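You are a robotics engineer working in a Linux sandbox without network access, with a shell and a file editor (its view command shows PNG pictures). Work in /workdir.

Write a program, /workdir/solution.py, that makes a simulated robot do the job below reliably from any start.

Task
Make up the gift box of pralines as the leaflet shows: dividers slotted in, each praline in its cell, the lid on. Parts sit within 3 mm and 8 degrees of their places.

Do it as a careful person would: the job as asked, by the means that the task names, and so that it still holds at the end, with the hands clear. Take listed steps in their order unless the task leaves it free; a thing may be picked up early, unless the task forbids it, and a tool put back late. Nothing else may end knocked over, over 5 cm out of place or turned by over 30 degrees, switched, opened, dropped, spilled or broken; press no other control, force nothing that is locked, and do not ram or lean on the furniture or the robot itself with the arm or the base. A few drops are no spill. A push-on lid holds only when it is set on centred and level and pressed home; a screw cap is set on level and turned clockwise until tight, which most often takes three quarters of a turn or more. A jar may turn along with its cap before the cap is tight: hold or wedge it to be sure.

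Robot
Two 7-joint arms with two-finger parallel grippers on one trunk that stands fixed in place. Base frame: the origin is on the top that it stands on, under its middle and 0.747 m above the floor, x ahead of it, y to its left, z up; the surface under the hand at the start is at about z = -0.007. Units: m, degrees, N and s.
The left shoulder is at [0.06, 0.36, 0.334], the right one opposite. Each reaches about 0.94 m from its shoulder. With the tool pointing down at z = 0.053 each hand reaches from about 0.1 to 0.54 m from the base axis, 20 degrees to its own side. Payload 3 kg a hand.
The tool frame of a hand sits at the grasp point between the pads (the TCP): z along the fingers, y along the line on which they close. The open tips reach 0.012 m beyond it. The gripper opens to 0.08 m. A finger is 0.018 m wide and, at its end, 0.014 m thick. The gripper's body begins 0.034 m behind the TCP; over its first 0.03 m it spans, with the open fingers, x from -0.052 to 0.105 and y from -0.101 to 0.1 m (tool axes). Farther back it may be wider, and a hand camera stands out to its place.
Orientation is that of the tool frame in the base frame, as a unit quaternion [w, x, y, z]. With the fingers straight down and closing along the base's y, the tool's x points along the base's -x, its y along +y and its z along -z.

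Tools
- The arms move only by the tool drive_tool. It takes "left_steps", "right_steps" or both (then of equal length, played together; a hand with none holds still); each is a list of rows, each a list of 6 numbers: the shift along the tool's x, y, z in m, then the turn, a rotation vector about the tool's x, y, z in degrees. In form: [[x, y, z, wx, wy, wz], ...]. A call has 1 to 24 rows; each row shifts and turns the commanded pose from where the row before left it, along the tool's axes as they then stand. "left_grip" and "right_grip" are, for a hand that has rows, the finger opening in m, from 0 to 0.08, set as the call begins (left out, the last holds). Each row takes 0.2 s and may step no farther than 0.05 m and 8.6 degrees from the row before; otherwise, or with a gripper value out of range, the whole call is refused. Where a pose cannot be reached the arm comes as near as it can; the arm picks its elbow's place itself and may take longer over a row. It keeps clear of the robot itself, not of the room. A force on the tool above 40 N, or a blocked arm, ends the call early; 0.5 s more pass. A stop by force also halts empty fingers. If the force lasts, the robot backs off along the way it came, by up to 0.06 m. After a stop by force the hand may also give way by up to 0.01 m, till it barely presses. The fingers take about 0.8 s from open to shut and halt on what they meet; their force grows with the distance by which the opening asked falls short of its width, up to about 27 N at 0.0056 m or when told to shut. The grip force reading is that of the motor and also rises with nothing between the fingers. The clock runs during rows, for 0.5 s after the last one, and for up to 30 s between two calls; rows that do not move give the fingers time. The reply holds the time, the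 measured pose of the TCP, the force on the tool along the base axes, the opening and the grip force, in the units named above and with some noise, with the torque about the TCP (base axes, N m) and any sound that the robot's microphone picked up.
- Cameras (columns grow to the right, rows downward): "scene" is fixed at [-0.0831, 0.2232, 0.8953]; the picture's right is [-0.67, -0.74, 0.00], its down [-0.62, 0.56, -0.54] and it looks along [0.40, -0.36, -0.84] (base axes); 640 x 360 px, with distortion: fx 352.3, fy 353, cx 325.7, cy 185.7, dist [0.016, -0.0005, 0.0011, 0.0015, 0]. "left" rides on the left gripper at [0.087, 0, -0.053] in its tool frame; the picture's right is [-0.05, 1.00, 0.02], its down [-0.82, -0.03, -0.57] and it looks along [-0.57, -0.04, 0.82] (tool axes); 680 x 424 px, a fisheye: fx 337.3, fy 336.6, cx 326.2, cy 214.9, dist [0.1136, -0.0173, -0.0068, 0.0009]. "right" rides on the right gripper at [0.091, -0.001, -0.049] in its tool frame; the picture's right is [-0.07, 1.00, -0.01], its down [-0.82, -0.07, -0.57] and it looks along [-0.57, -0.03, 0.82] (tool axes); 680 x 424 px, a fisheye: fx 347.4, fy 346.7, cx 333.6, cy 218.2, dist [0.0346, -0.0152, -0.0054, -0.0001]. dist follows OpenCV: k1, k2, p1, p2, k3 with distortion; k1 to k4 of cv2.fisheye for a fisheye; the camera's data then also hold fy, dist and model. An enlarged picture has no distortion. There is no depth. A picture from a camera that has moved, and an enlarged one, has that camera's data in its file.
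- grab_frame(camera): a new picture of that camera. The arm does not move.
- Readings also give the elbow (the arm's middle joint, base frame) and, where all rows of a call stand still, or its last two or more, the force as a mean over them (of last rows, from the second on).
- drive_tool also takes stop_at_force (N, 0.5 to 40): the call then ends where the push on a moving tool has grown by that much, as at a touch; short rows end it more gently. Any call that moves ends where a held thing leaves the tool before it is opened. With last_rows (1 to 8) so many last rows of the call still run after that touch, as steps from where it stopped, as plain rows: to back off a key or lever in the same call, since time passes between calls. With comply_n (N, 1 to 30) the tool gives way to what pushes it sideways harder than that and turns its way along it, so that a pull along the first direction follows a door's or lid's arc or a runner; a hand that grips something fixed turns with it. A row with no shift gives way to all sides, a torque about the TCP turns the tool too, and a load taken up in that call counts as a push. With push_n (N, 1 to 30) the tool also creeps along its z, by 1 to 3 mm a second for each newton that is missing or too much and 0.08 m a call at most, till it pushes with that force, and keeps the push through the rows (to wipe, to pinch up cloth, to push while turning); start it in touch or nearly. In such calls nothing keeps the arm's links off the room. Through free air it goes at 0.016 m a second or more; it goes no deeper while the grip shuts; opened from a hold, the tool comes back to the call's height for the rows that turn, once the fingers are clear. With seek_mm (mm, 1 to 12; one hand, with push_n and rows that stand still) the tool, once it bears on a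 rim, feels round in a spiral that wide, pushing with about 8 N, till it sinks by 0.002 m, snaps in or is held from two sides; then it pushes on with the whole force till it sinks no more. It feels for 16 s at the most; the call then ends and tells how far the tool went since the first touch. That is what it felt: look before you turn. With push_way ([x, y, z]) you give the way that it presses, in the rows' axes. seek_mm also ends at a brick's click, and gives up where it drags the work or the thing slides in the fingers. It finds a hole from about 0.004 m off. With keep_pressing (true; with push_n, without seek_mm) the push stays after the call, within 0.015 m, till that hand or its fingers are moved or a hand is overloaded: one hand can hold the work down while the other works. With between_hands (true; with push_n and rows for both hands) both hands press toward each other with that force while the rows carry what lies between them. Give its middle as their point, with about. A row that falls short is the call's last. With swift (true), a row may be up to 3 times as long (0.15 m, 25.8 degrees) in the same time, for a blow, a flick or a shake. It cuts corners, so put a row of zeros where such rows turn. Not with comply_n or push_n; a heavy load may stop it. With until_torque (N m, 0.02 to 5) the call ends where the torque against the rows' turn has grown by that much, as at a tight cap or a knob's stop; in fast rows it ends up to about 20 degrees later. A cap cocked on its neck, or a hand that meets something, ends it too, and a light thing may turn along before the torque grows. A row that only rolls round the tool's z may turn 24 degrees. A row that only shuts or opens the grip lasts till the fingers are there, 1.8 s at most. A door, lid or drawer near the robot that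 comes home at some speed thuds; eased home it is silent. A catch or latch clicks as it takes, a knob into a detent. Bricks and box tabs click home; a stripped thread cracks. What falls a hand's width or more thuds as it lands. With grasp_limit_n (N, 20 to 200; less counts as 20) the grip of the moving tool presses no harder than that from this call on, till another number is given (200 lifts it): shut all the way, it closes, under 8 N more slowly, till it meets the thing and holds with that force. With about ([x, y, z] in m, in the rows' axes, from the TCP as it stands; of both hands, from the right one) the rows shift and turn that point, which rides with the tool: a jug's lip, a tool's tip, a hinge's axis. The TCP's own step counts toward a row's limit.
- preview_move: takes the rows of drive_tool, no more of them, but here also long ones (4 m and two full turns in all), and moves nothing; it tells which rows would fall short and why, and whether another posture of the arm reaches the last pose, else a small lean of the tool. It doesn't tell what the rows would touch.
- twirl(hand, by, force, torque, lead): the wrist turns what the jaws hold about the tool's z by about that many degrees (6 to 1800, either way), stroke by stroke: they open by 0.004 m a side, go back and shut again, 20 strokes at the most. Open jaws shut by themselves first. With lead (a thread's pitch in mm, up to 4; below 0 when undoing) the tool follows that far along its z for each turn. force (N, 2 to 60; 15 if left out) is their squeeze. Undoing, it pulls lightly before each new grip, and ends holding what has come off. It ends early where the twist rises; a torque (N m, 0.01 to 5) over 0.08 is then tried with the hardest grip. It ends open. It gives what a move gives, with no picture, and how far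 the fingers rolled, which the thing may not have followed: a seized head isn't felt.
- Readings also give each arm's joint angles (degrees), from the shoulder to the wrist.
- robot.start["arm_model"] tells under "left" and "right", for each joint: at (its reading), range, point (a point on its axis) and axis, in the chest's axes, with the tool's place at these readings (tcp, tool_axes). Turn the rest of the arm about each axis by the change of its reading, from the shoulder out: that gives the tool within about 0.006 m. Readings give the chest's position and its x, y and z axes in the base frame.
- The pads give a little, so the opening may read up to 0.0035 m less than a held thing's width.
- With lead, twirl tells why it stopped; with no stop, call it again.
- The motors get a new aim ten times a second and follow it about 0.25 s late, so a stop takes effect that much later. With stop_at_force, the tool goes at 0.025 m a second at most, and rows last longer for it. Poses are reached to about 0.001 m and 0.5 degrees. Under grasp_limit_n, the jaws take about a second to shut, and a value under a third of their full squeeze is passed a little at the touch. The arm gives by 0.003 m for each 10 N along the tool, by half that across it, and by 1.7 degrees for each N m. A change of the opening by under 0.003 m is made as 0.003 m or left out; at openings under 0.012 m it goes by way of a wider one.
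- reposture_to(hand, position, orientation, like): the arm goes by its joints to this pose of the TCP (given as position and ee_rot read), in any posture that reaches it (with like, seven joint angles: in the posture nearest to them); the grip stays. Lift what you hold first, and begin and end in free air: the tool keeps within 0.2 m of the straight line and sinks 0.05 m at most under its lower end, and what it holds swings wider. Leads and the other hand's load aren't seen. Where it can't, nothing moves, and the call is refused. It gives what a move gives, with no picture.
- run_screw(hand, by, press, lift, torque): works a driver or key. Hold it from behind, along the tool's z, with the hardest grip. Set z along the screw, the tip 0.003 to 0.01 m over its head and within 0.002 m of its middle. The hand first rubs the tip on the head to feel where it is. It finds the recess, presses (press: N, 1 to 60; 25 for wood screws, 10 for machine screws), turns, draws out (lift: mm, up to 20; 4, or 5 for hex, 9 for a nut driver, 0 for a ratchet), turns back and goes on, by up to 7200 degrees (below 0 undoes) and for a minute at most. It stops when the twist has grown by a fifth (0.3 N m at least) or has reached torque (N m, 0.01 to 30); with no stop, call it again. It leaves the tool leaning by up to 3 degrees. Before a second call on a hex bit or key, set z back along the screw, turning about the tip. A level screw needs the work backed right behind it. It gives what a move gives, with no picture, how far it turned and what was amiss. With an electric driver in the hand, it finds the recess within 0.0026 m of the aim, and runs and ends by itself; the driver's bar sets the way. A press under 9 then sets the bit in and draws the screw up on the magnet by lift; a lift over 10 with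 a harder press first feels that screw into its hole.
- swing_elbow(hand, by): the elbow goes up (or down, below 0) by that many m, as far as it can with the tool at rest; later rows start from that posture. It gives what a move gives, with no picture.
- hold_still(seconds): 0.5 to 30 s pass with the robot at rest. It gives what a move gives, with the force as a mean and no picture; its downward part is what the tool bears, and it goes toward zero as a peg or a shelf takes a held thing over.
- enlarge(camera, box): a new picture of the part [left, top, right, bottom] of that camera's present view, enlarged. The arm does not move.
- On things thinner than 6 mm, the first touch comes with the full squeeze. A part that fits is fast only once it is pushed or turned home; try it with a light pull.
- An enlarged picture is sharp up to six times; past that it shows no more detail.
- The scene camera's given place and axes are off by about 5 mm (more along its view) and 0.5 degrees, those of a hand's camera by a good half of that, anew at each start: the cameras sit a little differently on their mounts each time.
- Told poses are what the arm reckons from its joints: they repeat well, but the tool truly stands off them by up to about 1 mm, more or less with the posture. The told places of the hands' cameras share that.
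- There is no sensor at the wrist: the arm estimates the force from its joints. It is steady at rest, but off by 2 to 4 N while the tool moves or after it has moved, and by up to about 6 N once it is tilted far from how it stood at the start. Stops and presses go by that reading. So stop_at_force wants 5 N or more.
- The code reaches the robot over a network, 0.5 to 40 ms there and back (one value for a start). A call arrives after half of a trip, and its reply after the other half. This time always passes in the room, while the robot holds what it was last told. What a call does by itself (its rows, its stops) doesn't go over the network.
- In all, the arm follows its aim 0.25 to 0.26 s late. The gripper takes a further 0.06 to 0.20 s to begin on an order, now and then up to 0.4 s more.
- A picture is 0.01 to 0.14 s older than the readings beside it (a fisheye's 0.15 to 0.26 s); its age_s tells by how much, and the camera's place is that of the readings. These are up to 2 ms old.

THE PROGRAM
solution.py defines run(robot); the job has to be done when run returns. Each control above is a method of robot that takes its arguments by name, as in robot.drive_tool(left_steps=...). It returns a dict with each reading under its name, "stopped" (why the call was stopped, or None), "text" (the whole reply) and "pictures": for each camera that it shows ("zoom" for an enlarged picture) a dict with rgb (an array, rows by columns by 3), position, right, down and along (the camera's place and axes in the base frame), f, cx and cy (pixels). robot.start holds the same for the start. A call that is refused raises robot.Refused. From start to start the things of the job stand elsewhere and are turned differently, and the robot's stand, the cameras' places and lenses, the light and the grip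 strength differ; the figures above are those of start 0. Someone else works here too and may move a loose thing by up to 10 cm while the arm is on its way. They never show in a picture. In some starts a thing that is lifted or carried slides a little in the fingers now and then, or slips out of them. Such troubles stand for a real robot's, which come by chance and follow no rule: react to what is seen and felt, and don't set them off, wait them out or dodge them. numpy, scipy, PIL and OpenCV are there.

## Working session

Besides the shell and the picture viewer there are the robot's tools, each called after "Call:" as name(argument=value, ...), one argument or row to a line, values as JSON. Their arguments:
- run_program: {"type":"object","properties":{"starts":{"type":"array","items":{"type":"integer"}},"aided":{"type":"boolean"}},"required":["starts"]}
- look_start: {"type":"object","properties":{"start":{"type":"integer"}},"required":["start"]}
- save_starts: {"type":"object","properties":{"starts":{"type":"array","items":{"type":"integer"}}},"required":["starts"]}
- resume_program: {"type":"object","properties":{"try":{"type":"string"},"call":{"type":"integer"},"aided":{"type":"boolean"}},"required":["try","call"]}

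Start 0 reads:
t: 0.0
left_position: [0.5734, -0.0823, 0.2495]
left_ee_rot: [0.001, 0.0, 1.0, 0.0]
left_force: [0.0, 0.0, 0.0]
left_torque: [0.0, 0.0, 0.0]
left_opening: 0.0799
left_finger_force: 0.1
left_joint angles: [0.7, 37.5, 50.3, 92.2, -31.1, 65.2, 58.6]
left_elbow: [0.294, 0.2941, 0.553]
right_position: [0.3995, -0.5104, 0.281]
right_ee_rot: [0.0, 0.0, 1.0, 0.0]
right_force: [0.0, 0.0, 0.0]
right_torque: [0.0, 0.0, 0.0]
right_opening: 0.0799
right_finger_force: 0.1
right_joint angles: [-25.2, -27.6, 1.3, 154.5, 0.8, 53.1, -24.4]
right_elbow: [-0.006, -0.3269, 0.652]
chest position: [0.0, 0.0, 0.334]
chest axes: [[1.0, -0.0005, 0.0], [0.0005, 1.0, 0.0], [0.0, 0.0, 1.0]]
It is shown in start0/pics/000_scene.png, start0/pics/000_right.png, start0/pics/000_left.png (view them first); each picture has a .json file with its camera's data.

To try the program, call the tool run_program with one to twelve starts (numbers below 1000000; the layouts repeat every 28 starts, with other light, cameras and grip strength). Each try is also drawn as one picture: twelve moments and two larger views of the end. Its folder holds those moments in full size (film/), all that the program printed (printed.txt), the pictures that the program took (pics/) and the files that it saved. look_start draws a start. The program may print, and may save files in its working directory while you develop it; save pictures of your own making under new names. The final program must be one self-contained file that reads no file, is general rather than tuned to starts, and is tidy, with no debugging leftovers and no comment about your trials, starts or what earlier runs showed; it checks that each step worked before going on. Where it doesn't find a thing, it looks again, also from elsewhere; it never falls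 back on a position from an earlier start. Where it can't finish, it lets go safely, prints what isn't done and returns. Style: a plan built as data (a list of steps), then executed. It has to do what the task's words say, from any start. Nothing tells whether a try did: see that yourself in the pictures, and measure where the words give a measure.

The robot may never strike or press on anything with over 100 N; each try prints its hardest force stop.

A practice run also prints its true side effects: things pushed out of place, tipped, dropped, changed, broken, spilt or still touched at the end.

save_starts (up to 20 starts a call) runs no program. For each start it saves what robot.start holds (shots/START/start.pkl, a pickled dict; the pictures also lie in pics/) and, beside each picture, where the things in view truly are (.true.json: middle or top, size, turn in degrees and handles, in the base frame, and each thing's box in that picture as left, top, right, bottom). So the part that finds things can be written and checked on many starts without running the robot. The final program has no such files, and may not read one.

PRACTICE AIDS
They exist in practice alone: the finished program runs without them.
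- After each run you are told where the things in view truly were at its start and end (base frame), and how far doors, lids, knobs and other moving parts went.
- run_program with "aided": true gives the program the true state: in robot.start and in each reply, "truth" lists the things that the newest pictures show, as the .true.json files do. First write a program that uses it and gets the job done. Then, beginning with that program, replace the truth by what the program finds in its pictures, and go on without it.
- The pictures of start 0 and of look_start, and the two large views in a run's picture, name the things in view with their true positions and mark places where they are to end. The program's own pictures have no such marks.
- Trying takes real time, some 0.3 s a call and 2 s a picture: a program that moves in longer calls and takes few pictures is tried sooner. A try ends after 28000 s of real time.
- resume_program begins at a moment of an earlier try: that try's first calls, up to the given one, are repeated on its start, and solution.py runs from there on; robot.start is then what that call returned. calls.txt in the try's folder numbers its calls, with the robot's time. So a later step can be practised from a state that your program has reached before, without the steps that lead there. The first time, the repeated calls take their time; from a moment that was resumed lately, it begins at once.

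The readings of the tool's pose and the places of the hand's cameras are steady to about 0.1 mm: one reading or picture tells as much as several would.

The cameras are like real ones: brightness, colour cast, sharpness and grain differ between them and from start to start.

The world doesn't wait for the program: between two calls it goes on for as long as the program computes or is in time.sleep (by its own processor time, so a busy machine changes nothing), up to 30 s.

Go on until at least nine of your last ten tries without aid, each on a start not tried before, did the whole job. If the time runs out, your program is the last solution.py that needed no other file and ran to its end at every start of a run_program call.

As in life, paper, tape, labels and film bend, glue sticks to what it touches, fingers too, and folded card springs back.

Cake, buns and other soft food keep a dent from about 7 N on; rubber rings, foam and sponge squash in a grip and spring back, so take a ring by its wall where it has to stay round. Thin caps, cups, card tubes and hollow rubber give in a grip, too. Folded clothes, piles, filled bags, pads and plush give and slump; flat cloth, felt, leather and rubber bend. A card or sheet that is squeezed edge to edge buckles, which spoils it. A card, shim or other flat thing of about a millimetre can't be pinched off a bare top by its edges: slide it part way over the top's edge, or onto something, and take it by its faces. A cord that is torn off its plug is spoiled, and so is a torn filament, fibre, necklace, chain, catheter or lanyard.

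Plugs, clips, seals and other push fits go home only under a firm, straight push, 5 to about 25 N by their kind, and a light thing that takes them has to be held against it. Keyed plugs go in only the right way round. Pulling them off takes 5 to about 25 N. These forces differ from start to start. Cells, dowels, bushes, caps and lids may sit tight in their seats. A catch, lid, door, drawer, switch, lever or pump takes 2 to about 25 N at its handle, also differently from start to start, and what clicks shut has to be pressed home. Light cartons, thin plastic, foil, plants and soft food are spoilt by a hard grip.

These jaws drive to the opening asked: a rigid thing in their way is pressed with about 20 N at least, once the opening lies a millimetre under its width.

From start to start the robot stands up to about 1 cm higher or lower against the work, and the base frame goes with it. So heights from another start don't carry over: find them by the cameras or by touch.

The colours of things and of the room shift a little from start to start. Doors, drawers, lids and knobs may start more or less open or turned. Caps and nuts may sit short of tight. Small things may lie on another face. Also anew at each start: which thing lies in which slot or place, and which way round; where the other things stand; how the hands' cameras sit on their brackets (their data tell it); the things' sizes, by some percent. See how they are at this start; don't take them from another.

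```bash
cd /workdir; ls -laR . | head -50; cat start0/pics/*.json; nproc; free -g; python3 -c "import cv2, scipy, numpy; print(cv2.__version__, scipy.__version__, numpy.__version__)"
```

```text
.:
total 16
drwxr-xr-x  4 agent agent 4096 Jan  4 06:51 .
drwxr-xr-x 22 root  root  4096 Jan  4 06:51 ..
drwxr-xr-x  2 agent agent 4096 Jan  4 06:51 pics
drwxr-xr-x  3 agent agent 4096 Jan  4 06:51 start0

./pics:
total 8
drwxr-xr-x 2 agent agent 4096 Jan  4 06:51 .
drwxr-xr-x 4 agent agent 4096 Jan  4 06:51 ..

./start0:
total 12
drwxr-xr-x 3 agent agent 4096 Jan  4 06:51 .
drwxr-xr-x 4 agent agent 4096 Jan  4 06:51 ..
drwxr-xr-x 2 agent agent 4096 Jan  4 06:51 pics

./start0/pics:
total 1208
drwxr-xr-x 2 agent agent   4096 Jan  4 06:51 .
drwxr-xr-x 3 agent agent   4096 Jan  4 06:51 ..
-rw-r--r-- 1 agent agent    277 Jan  1  1970 000_left.json
-rw-r--r-- 1 agent agent 394513 Jan  1  1970 000_left.png
-rw-r--r-- 1 agent agent    277 Jan  1  1970 000_right.json
-rw-r--r-- 1 agent agent 447886 Jan  1  1970 000_right.png
-rw-r--r-- 1 agent agent    277 Jan  1  1970 000_scene.json
-rw-r--r-- 1 agent agent 366325 Jan  1  1970 000_scene.png
{"position": [0.4853, -0.0823, 0.3006], "right": [0.0488, 0.9986, -0.0188], "down": [0.8172, -0.029, 0.5757], "along": [0.5743, -0.0435, -0.8174], "f": 337.3, "cx": 326.2, "cy": 214.9, "fy": 336.6, "dist": [0.1136, -0.0173, -0.0068, 0.0009], "model": "fisheye", "age_s": 0.233}{"position": [0.308, -0.5126, 0.3307], "right": [0.0748, 0.9971, 0.0113], "down": [0.8179, -0.0679, 0.5713], "along": [0.5705, -0.0335, -0.8206], "f": 347.4, "cx": 333.6, "cy": 218.2, "fy": 346.7, "dist": [0.0346, -0.0152, -0.0054, -0.0001], "model": "fisheye", "age_s": 0.199}{"position": [-0.0831, 0.2232, 0.8953], "right": [-0.6712, -0.7412, 0.0], "down": [-0.6233, 0.5644, -0.5413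], "along": [0.4012, -0.3633, -0.8408], "f": 352.3, "cx": 325.7, "cy": 185.7, "fy": 353.0, "dist": [0.016, -0.0005, 0.0011, 0.0015, 0], "model": "radial", "age_s": 0.082}2
               total        used        free      shared  buff/cache   available
Mem:               3           0           3           0           0           3
Swap:              0           0           0
4.12.0 1.16.1 2.3.5
```

View /workdir/start0/pics/000_scene.png

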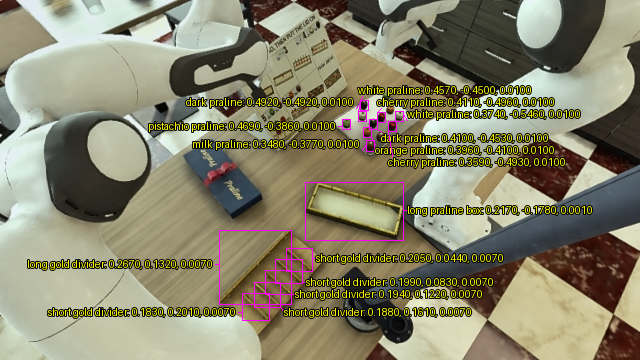

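View /workdir/start0/pics/000_right.png

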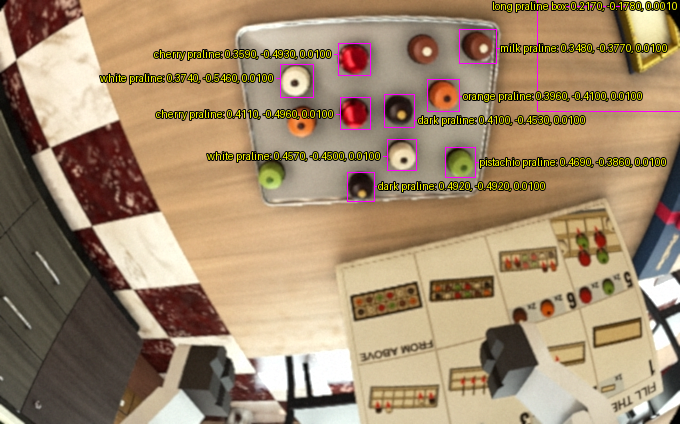

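View /workdir/start0/pics/000_left.png

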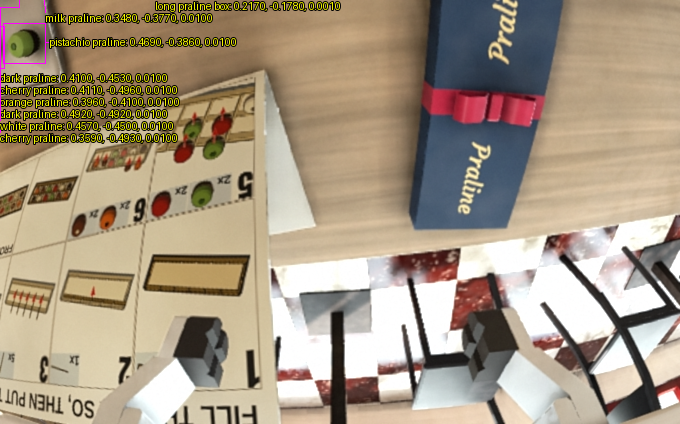

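Call:
save_starts(
  starts=[0,1,2,3,4,5,6,7,8,9,10,11,12,13,14,15,16,17,18,19],
)

```text
shots/0: start.pkl, pics/000_scene.true.json, pics/000_right.true.json, pics/000_left.true.json
shots/1: start.pkl, pics/000_scene.true.json, pics/000_right.true.json, pics/000_left.true.json
shots/2: start.pkl, pics/000_scene.true.json, pics/000_right.true.json, pics/000_left.true.json
shots/3: start.pkl, pics/000_scene.true.json, pics/000_right.true.json, pics/000_left.true.json
shots/4: start.pkl, pics/000_scene.true.json, pics/000_right.true.json, pics/000_left.true.json
shots/5: start.pkl, pics/000_scene.true.json, pics/000_right.true.json, pics/000_left.true.json
shots/6: start.pkl, pics/000_scene.true.json, pics/000_right.true.json, pics/000_left.true.json
shots/7: start.pkl, pics/000_scene.true.json, pics/000_right.true.json, pics/000_left.true.json
shots/8: start.pkl, pics/000_scene.true.json, pics/000_right.true.json, pics/000_left.true.json
shots/9: start.pkl, pics/000_scene.true.json, pics/000_right.true.json, pics/000_left.true.json
shots/10: start.pkl, pics/000_scene.true.json, pics/000_right.true.json, pics/000_left.true.json
shots/11: start.pkl, pics/000_scene.true.json, pics/000_right.true.json, pics/000_left.true.json
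shots/12: start.pkl, pics/000_scene.true.json, pics/000_right.true.json, pics/000_left.true.json
shots/13: start.pkl, pics/000_scene.true.json, pics/000_right.true.json, pics/000_left.true.json
shots/14: start.pkl, pics/000_scene.true.json, pics/000_right.true.json, pics/000_left.true.json
shots/15: start.pkl, pics/000_scene.true.json, pics/000_right.true.json, pics/000_left.true.json
shots/16: start.pkl, pics/000_scene.true.json, pics/000_right.true.json, pics/000_left.true.json
shots/17: start.pkl, pics/000_scene.true.json, pics/000_right.true.json, pics/000_left.true.json
shots/18: start.pkl, pics/000_scene.true.json, pics/000_right.true.json, pics/000_left.true.json
shots/19: start.pkl, pics/000_scene.true.json, pics/000_right.true.json, pics/000_left.true.json
```

```bash
cd /workdir; ls -la . shots shots/0 shots/0/* | head -80
```

```text
-rw-r--r--  1 agent agent 2426042 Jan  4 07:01 shots/0/start.pkl

.:
total 20
drwxr-xr-x  5 agent agent 4096 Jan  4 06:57 .
drwxr-xr-x 22 root  root  4096 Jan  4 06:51 ..
drwxr-xr-x  2 agent agent 4096 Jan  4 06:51 pics
drwxr-xr-x 22 agent agent 4096 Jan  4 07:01 shots
drwxr-xr-x  3 agent agent 4096 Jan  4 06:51 start0

shots:
total 88
drwxr-xr-x 22 agent agent 4096 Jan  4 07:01 .
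drwxr-xr-x  5 agent agent 4096 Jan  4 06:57 ..
drwxr-xr-x  3 agent agent 4096 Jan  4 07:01 0
drwxr-xr-x  3 agent agent 4096 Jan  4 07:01 1
drwxr-xr-x  3 agent agent 4096 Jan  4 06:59 10
drwxr-xr-x  3 agent agent 4096 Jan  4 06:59 11
drwxr-xr-x  3 agent agent 4096 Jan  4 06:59 12
drwxr-xr-x  3 agent agent 4096 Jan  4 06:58 13
drwxr-xr-x  3 agent agent 4096 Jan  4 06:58 14
drwxr-xr-x  3 agent agent 4096 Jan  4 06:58 15
drwxr-xr-x  3 agent agent 4096 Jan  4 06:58 16
drwxr-xr-x  3 agent agent 4096 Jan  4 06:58 17
drwxr-xr-x  3 agent agent 4096 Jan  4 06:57 18
drwxr-xr-x  3 agent agent 4096 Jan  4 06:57 19
drwxr-xr-x  3 agent agent 4096 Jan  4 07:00 2
drwxr-xr-x  3 agent agent 4096 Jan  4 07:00 3
drwxr-xr-x  3 agent agent 4096 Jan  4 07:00 4
drwxr-xr-x  3 agent agent 4096 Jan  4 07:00 5
drwxr-xr-x  3 agent agent 4096 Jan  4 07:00 6
drwxr-xr-x  3 agent agent 4096 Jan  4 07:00 7
drwxr-xr-x  3 agent agent 4096 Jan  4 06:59 8
drwxr-xr-x  3 agent agent 4096 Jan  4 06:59 9

shots/0:
total 2384
drwxr-xr-x  3 agent agent    4096 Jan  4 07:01 .
drwxr-xr-x 22 agent agent    4096 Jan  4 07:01 ..
drwxr-xr-x  2 agent agent    4096 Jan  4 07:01 pics
-rw-r--r--  1 agent agent 2426042 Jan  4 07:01 start.pkl

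shots/0/pics:
total 1184
drwxr-xr-x 2 agent agent   4096 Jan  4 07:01 .
drwxr-xr-x 3 agent agent   4096 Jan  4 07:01 ..
-rw-r--r-- 1 agent agent    277 Jan  1  1970 000_left.json
-rw-r--r-- 1 agent agent 388424 Jan  1  1970 000_left.png
-rw-r--r-- 1 agent agent   2633 Jan  1  1970 000_left.true.json
-rw-r--r-- 1 agent agent    277 Jan  1  1970 000_right.json
-rw-r--r-- 1 agent agent 440480 Jan  1  1970 000_right.png
-rw-r--r-- 1 agent agent   2670 Jan  1  1970 000_right.true.json
-rw-r--r-- 1 agent agent    277 Jan  1  1970 000_scene.json
-rw-r--r-- 1 agent agent 346551 Jan  1  1970 000_scene.png
-rw-r--r-- 1 agent agent   2852 Jan  1  1970 000_scene.true.json
```

Call:
save_starts(
  starts=[20,21,22,23,24,25,26,27],
)

```text
shots/20: start.pkl, pics/000_scene.true.json, pics/000_right.true.json, pics/000_left.true.json
shots/21: start.pkl, pics/000_scene.true.json, pics/000_right.true.json, pics/000_left.true.json
shots/22: start.pkl, pics/000_scene.true.json, pics/000_right.true.json, pics/000_left.true.json
shots/23: start.pkl, pics/000_scene.true.json, pics/000_right.true.json, pics/000_left.true.json
shots/24: start.pkl, pics/000_scene.true.json, pics/000_right.true.json, pics/000_left.true.json
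shots/25: start.pkl, pics/000_scene.true.json, pics/000_right.true.json, pics/000_left.true.json
shots/26: start.pkl, pics/000_scene.true.json, pics/000_right.true.json, pics/000_left.true.json
shots/27: start.pkl, pics/000_scene.true.json, pics/000_right.true.json, pics/000_left.true.json
```

```bash
cd /workdir; for f in shots/0/pics/*.true.json; do echo $f; cat $f; echo; done; python3 -c "
import pickle
d=pickle.load(open('shots/0/start.pkl','rb'))
for k,v in d.items():
    if k=='pictures':
        for c,p in v.items(): print(c,{a:(b if a!='rgb' else b.shape) for a,b in p.items()})
    else: print(k,':',v)
"
```

```text
shots/0/pics/000_left.true.json
{"time_s": 0.0, "things": [{"name": "long praline box", "centre": [0.217, -0.178, 0.001], "size": [0.272, 0.106, 0.018], "yaw": -150.0, "tilt": 0, "foot_top_z": [-0.007, 0.01], "box": [155, -207, 351, -121]}, {"name": "long gold divider", "centre": [0.267, 0.132, 0.007], "size": [0.256, 0.003, 0.014], "yaw": -82.0, "tilt": 0, "foot_top_z": [0.0, 0.014]}, {"name": "short gold divider", "centre": [0.183, 0.201, 0.007], "size": [0.003, 0.09, 0.014], "yaw": -82.0, "tilt": 0, "foot_top_z": [0.0, 0.014]}, {"name": "short gold divider", "centre": [0.188, 0.161, 0.007], "size": [0.003, 0.09, 0.014], "yaw": -82.0, "tilt": 0, "foot_top_z": [0.0, 0.014]}, {"name": "short gold divider", "centre": [0.194, 0.122, 0.007], "size": [0.003, 0.09, 0.014], "yaw": -82.0, "tilt": 0, "foot_top_z": [0.0, 0.014]}, {"name": "short gold divider", "centre": [0.199, 0.083, 0.007], "size": [0.003, 0.09, 0.014], "yaw": -82.0, "tilt": 0, "foot_top_z": [0.0, 0.014]}, {"name": "short gold divider", "centre": [0.205, 0.044, 0.007], "size": [0.003, 0.09, 0.014], "yaw": -82.0, "tilt": 0, "foot_top_z": [0.0, 0.014]}, {"name": "dark praline", "centre": [0.41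, -0.453, 0.01], "size": [0.029, 0.029, 0.027], "yaw": -1.0, "tilt": 0, "foot_top_z": [-0.003, 0.024], "box": [-50, -19, -5, 31]}, {"name": "white praline", "centre": [0.374, -0.546, 0.01], "size": [0.029, 0.029, 0.027], "yaw": 64.0, "tilt": 0, "foot_top_z": [-0.003, 0.024]}, {"name": "cherry praline", "centre": [0.411, -0.496, 0.01], "size": [0.029, 0.029, 0.027], "yaw": 139.0, "tilt": 0, "foot_top_z": [-0.003, 0.024], "box": [-69, -6, -27, 43]}, {"name": "pistachio praline", "centre": [0.469, -0.386, 0.01], "size": [0.029, 0.029, 0.027], "yaw": -80.0, "tilt": 0, "foot_top_z": [-0.003, 0.024], "box": [3, 23, 45, 63]}, {"name": "milk praline", "centre": [0.348, -0.377, 0.01], "size": [0.029, 0.029, 0.027], "yaw": -45.0, "tilt": 0, "foot_top_z": [-0.003, 0.024], "box": [-25, -109, 41, -43]}, {"name": "orange praline", "centre": [0.396, -0.41, 0.01], "size": [0.029, 0.029, 0.027], "yaw": 72.0, "tilt": 0, "foot_top_z": [-0.003, 0.024], "box": [-32, -47, 19, 7]}, {"name": "dark praline", "centre": [0.492, -0.492, 0.01], "size": [0.029, 0.029, 0.027], "yaw": -128.0, "tilt": 0, "foot_top_z": [-0.003, 0.024], "box": [-44, 66, -10, 102]}, {"name": "white praline", "centre": [0.457, -0.45, 0.01], "size": [0.029, 0.029, 0.027], "yaw": 145.0, "tilt": 0, "foot_top_z": [-0.003, 0.024], "box": [-36, 26, 4, 68]}, {"name": "cherry praline", "centre": [0.359, -0.493, 0.01], "size": [0.029, 0.029, 0.027], "yaw": 165.0, "tilt": 0, "foot_top_z": [-0.003, 0.024], "box": [-58, -44, -34, -9]}]}
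shots/0/pics/000_right.true.json
{"time_s": 0.0, "things": [{"name": "long praline box", "centre": [0.217, -0.178, 0.001], "size": [0.272, 0.106, 0.018], "yaw": -150.0, "tilt": 0, "foot_top_z": [-0.007, 0.01], "box": [537, -141, 719, 111]}, {"name": "long gold divider", "centre": [0.267, 0.132, 0.007], "size": [0.256, 0.003, 0.014], "yaw": -82.0, "tilt": 0, "foot_top_z": [0.0, 0.014]}, {"name": "short gold divider", "centre": [0.183, 0.201, 0.007], "size": [0.003, 0.09, 0.014], "yaw": -82.0, "tilt": 0, "foot_top_z": [0.0, 0.014]}, {"name": "short gold divider", "centre": [0.188, 0.161, 0.007], "size": [0.003, 0.09, 0.014], "yaw": -82.0, "tilt": 0, "foot_top_z": [0.0, 0.014]}, {"name": "short gold divider", "centre": [0.194, 0.122, 0.007], "size": [0.003, 0.09, 0.014], "yaw": -82.0, "tilt": 0, "foot_top_z": [0.0, 0.014]}, {"name": "short gold divider", "centre": [0.199, 0.083, 0.007], "size": [0.003, 0.09, 0.014], "yaw": -82.0, "tilt": 0, "foot_top_z": [0.0, 0.014]}, {"name": "short gold divider", "centre": [0.205, 0.044, 0.007], "size": [0.003, 0.09, 0.014], "yaw": -82.0, "tilt": 0, "foot_top_z": [0.0, 0.014]}, {"name": "dark praline", "centre": [0.41, -0.453, 0.01], "size": [0.029, 0.029, 0.027], "yaw": -1.0, "tilt": 0, "foot_top_z": [-0.003, 0.024], "box": [384, 94, 414, 127]}, {"name": "white praline", "centre": [0.374, -0.546, 0.01], "size": [0.029, 0.029, 0.027], "yaw": 64.0, "tilt": 0, "foot_top_z": [-0.003, 0.024], "box": [280, 64, 313, 97]}, {"name": "cherry praline", "centre": [0.411, -0.496, 0.01], "size": [0.029, 0.029, 0.027], "yaw": 139.0, "tilt": 0, "foot_top_z": [-0.003, 0.024], "box": [340, 97, 370, 129]}, {"name": "pistachio praline", "centre": [0.469, -0.386, 0.01], "size": [0.029, 0.029, 0.027], "yaw": -80.0, "tilt": 0, "foot_top_z": [-0.003, 0.024], "box":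 [445, 147, 475, 177]}, {"name": "milk praline", "centre": [0.348, -0.377, 0.01], "size": [0.029, 0.029, 0.027], "yaw": -45.0, "tilt": 0, "foot_top_z": [-0.003, 0.024], "box": [459, 29, 496, 63]}, {"name": "orange praline", "centre": [0.396, -0.41, 0.01], "size": [0.029, 0.029, 0.027], "yaw": 72.0, "tilt": 0, "foot_top_z": [-0.003, 0.024], "box": [427, 79, 459, 111]}, {"name": "dark praline", "centre": [0.492, -0.492, 0.01], "size": [0.029, 0.029, 0.027], "yaw": -128.0, "tilt": 0, "foot_top_z": [-0.003, 0.024], "box": [347, 172, 374, 201]}, {"name": "white praline", "centre": [0.457, -0.45, 0.01], "size": [0.029, 0.029, 0.027], "yaw": 145.0, "tilt": 0, "foot_top_z": [-0.003, 0.024], "box": [387, 139, 416, 170]}, {"name": "cherry praline", "centre": [0.359, -0.493, 0.01], "size": [0.029, 0.029, 0.027], "yaw": 165.0, "tilt": 0, "foot_top_z": [-0.003, 0.024], "box": [338, 43, 370, 75]}]}
shots/0/pics/000_scene.true.json
{"time_s": 0.0, "things": [{"name": "long praline box", "centre": [0.217, -0.178, 0.001], "size": [0.272, 0.106, 0.018], "yaw": -150.0, "tilt": 0, "foot_top_z": [-0.007, 0.01], "box": [305, 182, 403, 240]}, {"name": "long gold divider", "centre": [0.267, 0.132, 0.007], "size": [0.256, 0.003, 0.014], "yaw": -82.0, "tilt": 0, "foot_top_z": [0.0, 0.014], "box": [219, 230, 291, 304]}, {"name": "short gold divider", "centre": [0.183, 0.201, 0.007], "size": [0.003, 0.09, 0.014], "yaw": -82.0, "tilt": 0, "foot_top_z": [0.0, 0.014], "box": [242, 293, 269, 320]}, {"name": "short gold divider", "centre": [0.188, 0.161, 0.007], "size": [0.003, 0.09, 0.014], "yaw": -82.0, "tilt": 0, "foot_top_z": [0.0, 0.014], "box": [254, 282, 280, 307]}, {"name": "short gold divider", "centre": [0.194, 0.122, 0.007], "size": [0.003, 0.09, 0.014], "yaw": -82.0, "tilt": 0, "foot_top_z":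 [0.0, 0.014], "box": [265, 270, 291, 294]}, {"name": "short gold divider", "centre": [0.199, 0.083, 0.007], "size": [0.003, 0.09, 0.014], "yaw": -82.0, "tilt": 0, "foot_top_z": [0.0, 0.014], "box": [275, 259, 302, 283]}, {"name": "short gold divider", "centre": [0.205, 0.044, 0.007], "size": [0.003, 0.09, 0.014], "yaw": -82.0, "tilt": 0, "foot_top_z": [0.0, 0.014], "box": [286, 248, 312, 271]}, {"name": "dark praline", "centre": [0.41, -0.453, 0.01], "size": [0.029, 0.029, 0.027], "yaw": -1.0, "tilt": 0, "foot_top_z": [-0.003, 0.024], "box": [369, 119, 377, 129]}, {"name": "white praline", "centre": [0.374, -0.546, 0.01], "size": [0.029, 0.029, 0.027], "yaw": 64.0, "tilt": 0, "foot_top_z": [-0.003, 0.024], "box": [395, 111, 403, 121]}, {"name": "cherry praline", "centre": [0.411, -0.496, 0.01], "size": [0.029, 0.029, 0.027], "yaw": 139.0, "tilt": 0, "foot_top_z": [-0.003, 0.024], "box": [377, 112, 385, 122]}, {"name": "pistachio praline", "centre": [0.469, -0.386, 0.01], "size": [0.029, 0.029, 0.027], "yaw": -80.0, "tilt": 0, "foot_top_z": [-0.003, 0.024], "box": [342, 119, 350, 129]}, {"name": "milk praline", "centre": [0.348, -0.377, 0.01], "size": [0.029, 0.029, 0.027], "yaw": -45.0, "tilt": 0, "foot_top_z": [-0.003, 0.024], "box": [366, 140, 374, 151]}, {"name": "orange praline", "centre": [0.396, -0.41, 0.01], "size": [0.029, 0.029, 0.027], "yaw": 72.0, "tilt": 0, "foot_top_z": [-0.003, 0.024], "box": [363, 127, 371, 137]}, {"name": "dark praline", "centre": [0.492, -0.492, 0.01], "size": [0.029, 0.029, 0.027], "yaw": -128.0, "tilt": 0, "foot_top_z": [-0.003, 0.024], "box": [360, 100, 368, 110]}, {"name": "white praline", "centre": [0.457, -0.45, 0.01], "size": [0.029, 0.029, 0.027], "yaw": 145.0, "tilt": 0, "foot_top_z": [-0.003, 0.024], "box": [358, 111, 366, 121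]}, {"name": "cherry praline", "centre": [0.359, -0.493, 0.01], "size": [0.029, 0.029, 0.027], "yaw": 165.0, "tilt": 0, "foot_top_z": [-0.003, 0.024], "box": [388, 121, 396, 131]}]}
stopped : None
text : t: 0.0
left_position: [0.5734, -0.0823, 0.2495]
left_ee_rot: [0.001, 0.0, 1.0, 0.0]
left_force: [0.0, 0.0, 0.0]
left_torque: [0.0, 0.0, 0.0]
left_opening: 0.0799
left_finger_force: 0.1
left_joint angles: [0.7, 37.5, 50.3, 92.2, -31.1, 65.2, 58.6]
left_elbow: [0.294, 0.2941, 0.553]
right_position: [0.3995, -0.5104, 0.281]
right_ee_rot: [0.0, 0.0, 1.0, 0.0]
right_force: [0.0, 0.0, 0.0]
right_torque: [0.0, 0.0, 0.0]
right_opening: 0.0799
right_finger_force: 0.1
right_joint angles: [-25.2, -27.6, 1.3, 154.5, 0.8, 53.1, -24.4]
right_elbow: [-0.006, -0.3269, 0.652]
chest position: [0.0, 0.0, 0.334]
chest axes: [[1.0, -0.0005, 0.0], [0.0005, 1.0, 0.0], [0.0, 0.0, 1.0]]
t : 0.0
left_position : [0.5734, -0.0823, 0.2495]
left_ee_rot : [0.001, 0.0, 1.0, 0.0]
left_force : [0.0, 0.0, 0.0]
left_torque : [0.0, 0.0, 0.0]
left_opening : 0.0799
left_finger_force : 0.1
left_joint angles : [0.7, 37.5, 50.3, 92.2, -31.1, 65.2, 58.6]
left_elbow : [0.294, 0.2941, 0.553]
right_position : [0.3995, -0.5104, 0.281]
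right_ee_rot : [0.0, 0.0, 1.0, 0.0]
right_force : [0.0, 0.0, 0.0]
right_torque : [0.0, 0.0, 0.0]
right_opening : 0.0799
right_finger_force : 0.1
right_joint angles : [-25.2, -27.6, 1.3, 154.5, 0.8, 53.1, -24.4]
right_elbow : [-0.006, -0.3269, 0.652]
chest position : [0.0, 0.0, 0.334]
chest axes : [[1.0, -0.0005, 0.0], [0.0005, 1.0, 0.0], [0.0, 0.0, 1.0]]
scene {'position': array([-0.0831,  0.2232,  0.8953]), 'right': array([-0.6712, -0.7412,  0.    ]), 'down': array([-0.6233,  0.5644, -0.5413]), 'along': array([ 0.4012, -0.3633, -0.8408]), 'f': 352.3, 'cx': 325.7, 'cy': 185.7, 'fy': 353.0, 'dist': array([ 0.016 , -0.0005,  0.0011,  0.0015,  0.    ]), 'model': 'radial', 'age_s': 0.082, 'rgb': (360, 640, 3)}
right {'position': array([ 0.308 , -0.5126,  0.3307]), 'right': array([0.0748, 0.9971, 0.0113]), 'down': array([ 0.8179, -0.0679,  0.5713]), 'along': array([ 0.5705, -0.0335, -0.8206]), 'f': 347.4, 'cx': 333.6, 'cy': 218.2, 'fy': 346.7, 'dist': array([ 0.0346, -0.0152, -0.0054, -0.0001]), 'model': 'fisheye', 'age_s': 0.199, 'rgb': (424, 680, 3)}
left {'position': array([ 0.4853, -0.0823,  0.3006]), 'right': array([ 0.0488,  0.9986, -0.0188]), 'down': array([ 0.8172, -0.029 ,  0.5757]), 'along': array([ 0.5743, -0.0435, -0.8174]), 'f': 337.3, 'cx': 326.2, 'cy': 214.9, 'fy': 336.6, 'dist': array([ 0.1136, -0.0173, -0.0068,  0.0009]), 'model': 'fisheye', 'age_s': 0.233, 'rgb': (424, 680, 3)}
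arm_model : {'left': {'at': [0.66, 37.5, 50.34, 92.16, -31.14, 65.18, 58.6], 'range': [[-164.0, 164.0], [-99.0, 99.0], [-164.0, 164.0], [6.0, 174.0], [-164.0, 164.0], [-33.0, 179.0], [-209.0, 119.0]], 'point': [[0.06, 0.36, 0.0], [0.06, 0.36, 0.0], [0.2524, 0.3578, 0.2507], [0.2934, 0.2938, 0.2187], [0.5272, -0.0067, 0.1223], [0.5272, -0.0067, 0.1223], [0.5733, -0.0819, 0.0155]], 'axis': [[0.0, 0.0, -1.0], [0.0116, 0.9999, 0.0], [-0.6087, 0.007, -0.7933], [0.6181, 0.6312, -0.4687], [-0.4741, 0.7748, 0.4182], [0.8533, 0.5215, 0.0013], [-0.002, 0.0009, 1.0]], 'slides': [False, False, False, False, False, False, False], 'tcp': [0.5735, -0.082, -0.0845], 'tool_axes': [[-1.0, -0.0004, -0.002], [-0.0004, 1.0, -0.0009], [0.002, -0.0009, -1.0]]}, 'right': {'at': [-25.16, -27.62, 1.31, 154.45, 0.75, 53.14, -24.43], 'range': [[-164.0, 164.0], [-99.0, 99.0], [-164.0, 164.0], [6.0, 174.0], [-164.0, 164.0], [-33.0, 179.0], [-209.0, 119.0]], 'point': [[0.06, -0.36, 0.0], [0.06, -0.36, 0.0], [-0.0726, -0.2977, 0.28], [-0.0056, -0.3271, 0.3183], [0.3196, -0.4738, 0.154], [0.3196, -0.4738, 0.154], [0.3997, -0.5102, 0.0471]], 'axis': [[0.0, 0.0, 1.0], [0.4251, 0.9052, 0.0], [-0.4196, 0.1971, 0.8861], [0.4066, 0.9135, -0.0106], [0.7285, -0.3312, -0.5996], [0.4138, 0.9104, -0.0001], [0.0002, -0.0002, -1.0]], 'slides': [False, False, False, False, False, False, False], 'tcp': [0.3998, -0.5102, -0.0529], 'tool_axes': [[-1.0, 0.0003, -0.0002], [0.0003, 1.0, -0.0002], [0.0002, -0.0002, -1.0]]}}
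```

```bash
cd /workdir; mkdir -p v; python3 -c "
import cv2, numpy as np
for k in range(0,28,6):
    ims=[cv2.imread(f'shots/{i}/pics/000_scene.png') for i in range(k,min(k+6,28))]
    for j,im in enumerate(ims): cv2.putText(im,str(k+j),(5,20),0,0.7,(0,0,255),2)
    while len(ims)<6: ims.append(np.zeros_like(ims[0]))
    cv2.imwrite(f'v/sc{k}.png',np.vstack([np.hstack(ims[i:i+2]) for i in (0,2,4)]))
"
python3 -c "
import json,pickle
for i in range(28):
    T=json.load(open(f'/workdir/shots/{i}/pics/000_scene.true.json'))['things']
    d=pickle.load(open(f'/workdir/shots/{i}/start.pkl','rb'))
    from collections import Counter
    print(i,d['left_position'],d['right_position'],len(T))
    seen=set()
    for t in T:
        n=t['name'] if 'praline'!=t['name'].split()[-1] else 'p'
        if n in seen: continue
        seen.add(n)
        print('    ',t['name'],t['centre'],t['size'],t['yaw'],t['foot_top_z'])
"
```

```text
0 [0.5734, -0.0823, 0.2495] [0.3995, -0.5104, 0.281] 16
     long praline box [0.217, -0.178, 0.001] [0.272, 0.106, 0.018] -150.0 [-0.007, 0.01]
     long gold divider [0.267, 0.132, 0.007] [0.256, 0.003, 0.014] -82.0 [0.0, 0.014]
     short gold divider [0.183, 0.201, 0.007] [0.003, 0.09, 0.014] -82.0 [0.0, 0.014]
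     dark praline [0.41, -0.453, 0.01] [0.029, 0.029, 0.027] -1.0 [-0.003, 0.024]
1 [0.4962, 0.4534, 0.2526] [0.5596, -0.0227, 0.2878] 16
     long praline box [0.322, 0.211, 0.007] [0.258, 0.101, 0.017] -14.0 [-0.001, 0.016]
     long gold divider [0.369, 0.438, 0.013] [0.243, 0.003, 0.013] -117.0 [0.006, 0.02]
     short gold divider [0.341, 0.537, 0.013] [0.003, 0.085, 0.013] -117.0 [0.006, 0.02]
     dark praline [0.156, -0.102, 0.016] [0.027, 0.027, 0.025] 83.0 [0.003, 0.028]
2 [0.583, 0.2596, 0.3305] [0.5831, -0.288, 0.279] 16
     long praline box [0.284, 0.081, -0.001] [0.259, 0.101, 0.017] -164.0 [-0.009, 0.007]
     long gold divider [0.324, 0.408, 0.005] [0.244, 0.003, 0.013] -135.0 [-0.002, 0.011]
     short gold divider [0.328, 0.512, 0.005] [0.003, 0.086, 0.013] -135.0 [-0.002, 0.011]
     dark praline [0.163, -0.106, 0.007] [0.028, 0.028, 0.025] 110.0 [-0.006, 0.02]
3 [0.5496, -0.077, 0.2802] [0.4661, -0.4838, 0.2936] 16
     long praline box [0.264, -0.167, 0.002] [0.272, 0.106, 0.018] 92.0 [-0.007, 0.011]
     long gold divider [0.227, 0.182, 0.008] [0.256, 0.003, 0.014] -74.0 [0.001, 0.015]
     short gold divider [0.134, 0.237, 0.008] [0.003, 0.09, 0.014] -74.0 [0.001, 0.015]
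     dark praline [0.438, -0.534, 0.01] [0.029, 0.029, 0.027] 77.0 [-0.003, 0.023]
4 [0.5289, 0.4145, 0.2946] [0.6029, -0.1882, 0.2689] 16
     long praline box [0.279, 0.125, 0.008] [0.273, 0.106, 0.018] -122.0 [-0.001, 0.017]
     long gold divider [0.309, 0.434, 0.014] [0.256, 0.003, 0.014] -87.0 [0.007, 0.021]
     short gold divider [0.231, 0.51, 0.014] [0.003, 0.09, 0.014] -87.0 [0.007, 0.021]
     dark praline [0.311, -0.113, 0.017] [0.029, 0.029, 0.027] -60.0 [0.004, 0.03]
5 [0.556, -0.0686, 0.3012] [0.4438, -0.491, 0.2988] 16
     long praline box [0.308, -0.118, 0.003] [0.274, 0.107, 0.018] -137.0 [-0.006, 0.012]
     long gold divider [0.233, 0.187, 0.009] [0.258, 0.003, 0.014] -57.0 [0.002, 0.016]
     short gold divider [0.126, 0.213, 0.008] [0.003, 0.091, 0.014] -57.0 [0.001, 0.016]
     dark praline [0.33, -0.42, 0.011] [0.029, 0.029, 0.027] 135.0 [-0.003, 0.024]
6 [0.5897, -0.0344, 0.2808] [0.4341, -0.4984, 0.3372] 16
     long praline box [0.209, -0.135, 0.0] [0.266, 0.104, 0.017] 39.0 [-0.008, 0.009]
     long gold divider [0.282, 0.173, 0.006] [0.25, 0.003, 0.014] -69.0 [-0.001, 0.013]
     short gold divider [0.187, 0.22, 0.006] [0.003, 0.088, 0.014] -69.0 [-0.001, 0.013]
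     dark praline [0.219, -0.328, 0.008] [0.028, 0.028, 0.026] -5.0 [-0.005, 0.022]
7 [0.5195, -0.0479, 0.2696] [0.4838, -0.5023, 0.275] 16
     long praline box [0.28, -0.081, 0.003] [0.263, 0.102, 0.017] 157.0 [-0.005, 0.012]
     long gold divider [0.324, 0.149, 0.009] [0.247, 0.003, 0.013] -91.0 [0.002, 0.016]
     short gold divider [0.253, 0.226, 0.009] [0.003, 0.087, 0.013] -91.0 [0.002, 0.016]
     dark praline [0.318, -0.54, 0.012] [0.028, 0.028, 0.026] 168.0 [-0.001, 0.025]
8 [0.5101, 0.437, 0.2329] [0.675, -0.0879, 0.3093] 16
     long praline box [0.174, 0.151, 0.001] [0.269, 0.105, 0.018] -10.0 [-0.008, 0.009]
     long gold divider [0.319, 0.376, 0.006] [0.253, 0.003, 0.014] -90.0 [0.0, 0.013]
     short gold divider [0.246, 0.455, 0.006] [0.003, 0.089, 0.014] -90.0 [-0.001, 0.013]
     dark praline [0.35, -0.006, 0.009] [0.029, 0.029, 0.026] 7.0 [-0.004, 0.022]
9 [0.5136, 0.0201, 0.2542] [0.4337, -0.3735, 0.3146] 16
     long praline box [0.282, 0.018, 0.002] [0.265, 0.103, 0.017] -170.0 [-0.007, 0.01]
     long gold divider [0.328, 0.24, 0.007] [0.249, 0.003, 0.013] -84.0 [0.001, 0.014]
     short gold divider [0.249, 0.31, 0.007] [0.003, 0.087, 0.013] -84.0 [0.0, 0.014]
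     dark praline [0.234, -0.144, 0.01] [0.028, 0.028, 0.026] 165.0 [-0.003, 0.023]
10 [0.5019, 0.3731, 0.2757] [0.577, -0.1073, 0.3188] 16
     long praline box [0.268, 0.12, -0.001] [0.255, 0.099, 0.017] -74.0 [-0.009, 0.008]
     long gold divider [0.311, 0.505, 0.005] [0.24, 0.003, 0.013] -67.0 [-0.001, 0.012]
     short gold divider [0.218, 0.547, 0.005] [0.003, 0.084, 0.013] -67.0 [-0.002, 0.012]
     dark praline [0.286, -0.161, 0.008] [0.027, 0.027, 0.025] -15.0 [-0.005, 0.02]
     blue box lid [0.517, 0.293, 0.017] [0.254, 0.098, 0.053] -107.0 [-0.009, 0.044]
11 [0.5404, 0.3179, 0.2649] [0.6029, -0.1475, 0.2608] 16
     long praline box [0.298, 0.142, 0.007] [0.259, 0.101, 0.017] -21.0 [-0.001, 0.016]
     long gold divider [0.345, 0.361, 0.013] [0.244, 0.003, 0.013] -136.0 [0.006, 0.02]
     short gold divider [0.35, 0.465, 0.013] [0.003, 0.086, 0.013] -136.0 [0.006, 0.02]
     dark praline [0.308, -0.151, 0.016] [0.028, 0.028, 0.025] 152.0 [0.003, 0.029]
12 [0.5478, 0.1144, 0.2535] [0.4007, -0.3359, 0.2913] 16
     long praline box [0.276, 0.016, 0.007] [0.26, 0.101, 0.017] 21.0 [-0.001, 0.016]
     long gold divider [0.345, 0.243, 0.013] [0.245, 0.003, 0.013] -94.0 [0.006, 0.019]
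     short gold divider [0.28, 0.324, 0.013] [0.003, 0.086, 0.013] -94.0 [0.006, 0.019]
     dark praline [0.333, -0.308, 0.015] [0.028, 0.028, 0.026] -132.0 [0.002, 0.028]
13 [0.5572, 0.4142, 0.248] [0.6496, -0.0775, 0.2521] 16
     long praline box [0.218, 0.16, 0.007] [0.254, 0.099, 0.017] -48.0 [-0.001, 0.015]
     long gold divider [0.465, 0.434, 0.012] [0.239, 0.003, 0.013] -100.0 [0.006, 0.019]
     short gold divider [0.41, 0.519, 0.012] [0.003, 0.084, 0.013] -100.0 [0.006, 0.019]
     dark praline [0.174, -0.203, 0.015] [0.027, 0.027, 0.025] -36.0 [0.003, 0.028]
14 [0.4889, 0.2189, 0.2655] [0.5724, -0.2156, 0.2535] 16
     long praline box [0.21, 0.112, 0.005] [0.258, 0.1, 0.017] -2.0 [-0.004, 0.013]
     long gold divider [0.359, 0.311, 0.01] [0.243, 0.003, 0.013] -125.0 [0.004, 0.017]
     short gold divider [0.344, 0.412, 0.01] [0.003, 0.085, 0.013] -125.0 [0.004, 0.017]
     dark praline [0.269, -0.289, 0.013] [0.027, 0.027, 0.025] 135.0 [0.0, 0.026]
15 [0.4789, 0.4709, 0.2686] [0.4825, -0.0469, 0.2337] 16
     long praline box [0.272, 0.216, -0.001] [0.263, 0.102, 0.017] 161.0 [-0.009, 0.008]
     long gold divider [0.293, 0.467, 0.005] [0.247, 0.003, 0.013] -108.0 [-0.002, 0.012]
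     short gold divider [0.249, 0.562, 0.005] [0.003, 0.087, 0.013] -108.0 [-0.002, 0.012]
     dark praline [0.278, -0.087, 0.008] [0.028, 0.028, 0.026] 27.0 [-0.005, 0.02]
16 [0.5593, -0.1065, 0.3134] [0.3416, -0.4945, 0.2849] 16
     long praline box [0.322, -0.199, 0.004] [0.27, 0.105, 0.018] -129.0 [-0.005, 0.012]
     long gold divider [0.249, 0.109, 0.01] [0.254, 0.003, 0.014] -109.0 [0.003, 0.016]
     short gold divider [0.205, 0.207, 0.009] [0.003, 0.089, 0.014] -109.0 [0.002, 0.016]
     dark praline [0.318, -0.443, 0.012] [0.029, 0.029, 0.026] 36.0 [-0.001, 0.025]
17 [0.4846, -0.0255, 0.229] [0.3542, -0.4884, 0.2318] 16
     long praline box [0.349, -0.084, -0.001] [0.256, 0.1, 0.017] -2.0 [-0.01, 0.007]
     long gold divider [0.289, 0.222, 0.004] [0.241, 0.003, 0.013] -100.0 [-0.002, 0.011]
     short gold divider [0.233, 0.307, 0.004] [0.003, 0.085, 0.013] -100.0 [-0.003, 0.011]
     dark praline [0.373, -0.344, 0.006] [0.027, 0.027, 0.025] 51.0 [-0.006, 0.019]
18 [0.5914, -0.0635, 0.3385] [0.366, -0.5635, 0.3276] 16
     long praline box [0.181, -0.101, 0.001] [0.268, 0.104, 0.018] -2.0 [-0.008, 0.01]
     long gold divider [0.23, 0.172, 0.007] [0.253, 0.003, 0.014] -88.0 [0.0, 0.014]
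     short gold divider [0.155, 0.209, 0.007] [0.003, 0.089, 0.014] -88.0 [0.0, 0.014]
     dark praline [0.403, -0.231, 0.009] [0.029, 0.029, 0.026] 1.0 [-0.004, 0.023]
19 [0.5459, -0.0061, 0.2381] [0.4637, -0.4943, 0.2712] 16
     long praline box [0.341, 0.014, 0.003] [0.257, 0.1, 0.017] 166.0 [-0.005, 0.012]
     long gold divider [0.296, 0.304, 0.009] [0.242, 0.003, 0.013] -68.0 [0.002, 0.016]
     short gold divider [0.203, 0.347, 0.009] [0.003, 0.085, 0.013] -68.0 [0.002, 0.016]
     dark praline [0.332, -0.274, 0.012] [0.027, 0.027, 0.025] -123.0 [-0.001, 0.025]
20 [0.5101, -0.0646, 0.235] [0.328, -0.4595, 0.3162] 16
     long praline box [0.22, -0.052, 0.002] [0.254, 0.099, 0.017] 12.0 [-0.007, 0.01]
     long gold divider [0.286, 0.235, 0.007] [0.239, 0.003, 0.013] -93.0 [0.001, 0.014]
     short gold divider [0.22, 0.312, 0.007] [0.003, 0.084, 0.013] -93.0 [0.001, 0.014]
     dark praline [0.413, -0.491, 0.01] [0.027, 0.027, 0.025] -132.0 [-0.002, 0.023]
21 [0.6109, -0.005, 0.3321] [0.388, -0.5653, 0.2404] 16
     long praline box [0.282, -0.099, 0.001] [0.273, 0.106, 0.018] 20.0 [-0.008, 0.01]
     long gold divider [0.286, 0.205, 0.007] [0.257, 0.003, 0.014] -59.0 [0.0, 0.014]
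     short gold divider [0.181, 0.234, 0.007] [0.003, 0.09, 0.014] -59.0 [-0.001, 0.014]
     dark praline [0.276, -0.381, 0.009] [0.029, 0.029, 0.027] -111.0 [-0.004, 0.023]
22 [0.5404, -0.0169, 0.3334] [0.4413, -0.5065, 0.326] 16
     long praline box [0.249, -0.193, 0.005] [0.256, 0.1, 0.017] -124.0 [-0.003, 0.014]
     long gold divider [0.244, 0.128, 0.011] [0.241, 0.003, 0.013] -97.0 [0.004, 0.017]
     short gold divider [0.183, 0.21, 0.011] [0.003, 0.085, 0.013] -97.0 [0.004, 0.017]
     dark praline [0.242, -0.441, 0.013] [0.027, 0.027, 0.025] -45.0 [0.001, 0.026]
23 [0.6084, 0.0026, 0.3012] [0.4376, -0.5214, 0.302] 16
     long praline box [0.359, -0.111, 0.006] [0.271, 0.106, 0.018] 58.0 [-0.003, 0.015]
     long gold divider [0.271, 0.193, 0.012] [0.255, 0.003, 0.014] -61.0 [0.005, 0.019]
     short gold divider [0.169, 0.227, 0.012] [0.003, 0.09, 0.014] -61.0 [0.005, 0.019]
     dark praline [0.406, -0.477, 0.014] [0.029, 0.029, 0.027] 43.0 [0.001, 0.028]
24 [0.5573, -0.1019, 0.2895] [0.3989, -0.5166, 0.2868] 16
     long praline box [0.333, -0.199, 0.004] [0.271, 0.106, 0.018] 4.0 [-0.005, 0.013]
     long gold divider [0.238, 0.11, 0.01] [0.255, 0.003, 0.014] -98.0 [0.003, 0.017]
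     short gold divider [0.175, 0.199, 0.01] [0.003, 0.09, 0.014] -98.0 [0.003, 0.017]
     dark praline [0.334, -0.536, 0.013] [0.029, 0.029, 0.027] -32.0 [0.0, 0.026]
25 [0.4846, -0.0258, 0.2493] [0.4387, -0.4618, 0.3394] 16
     long praline box [0.279, -0.035, 0.002] [0.265, 0.103, 0.017] 53.0 [-0.007, 0.01]
     long gold divider [0.327, 0.267, 0.008] [0.249, 0.003, 0.013] -93.0 [0.001, 0.014]
     short gold divider [0.258, 0.347, 0.008] [0.003, 0.088, 0.013] -93.0 [0.001, 0.014]
     dark praline [0.376, -0.446, 0.01] [0.028, 0.028, 0.026] 64.0 [-0.003, 0.023]
26 [0.5665, -0.0651, 0.281] [0.4507, -0.4982, 0.3224] 16
     long praline box [0.293, -0.046, 0.002] [0.263, 0.102, 0.017] -88.0 [-0.006, 0.011]
     long gold divider [0.349, 0.239, 0.008] [0.247, 0.003, 0.013] -80.0 [0.001, 0.015]
     short gold divider [0.265, 0.302, 0.008] [0.003, 0.087, 0.013] -80.0 [0.001, 0.015]
     dark praline [0.284, -0.314, 0.01] [0.028, 0.028, 0.026] -156.0 [-0.003, 0.023]
27 [0.5559, 0.1886, 0.2861] [0.6281, -0.2139, 0.2821] 16
     long praline box [0.298, 0.109, 0.003] [0.268, 0.104, 0.018] 172.0 [-0.006, 0.012]
     long gold divider [0.452, 0.363, 0.009] [0.252, 0.003, 0.014] -90.0 [0.002, 0.016]
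     short gold divider [0.379, 0.441, 0.009] [0.003, 0.088, 0.014] -90.0 [0.002, 0.016]
     dark praline [0.242, -0.269, 0.012] [0.028, 0.028, 0.026] -172.0 [-0.001, 0.025]
```

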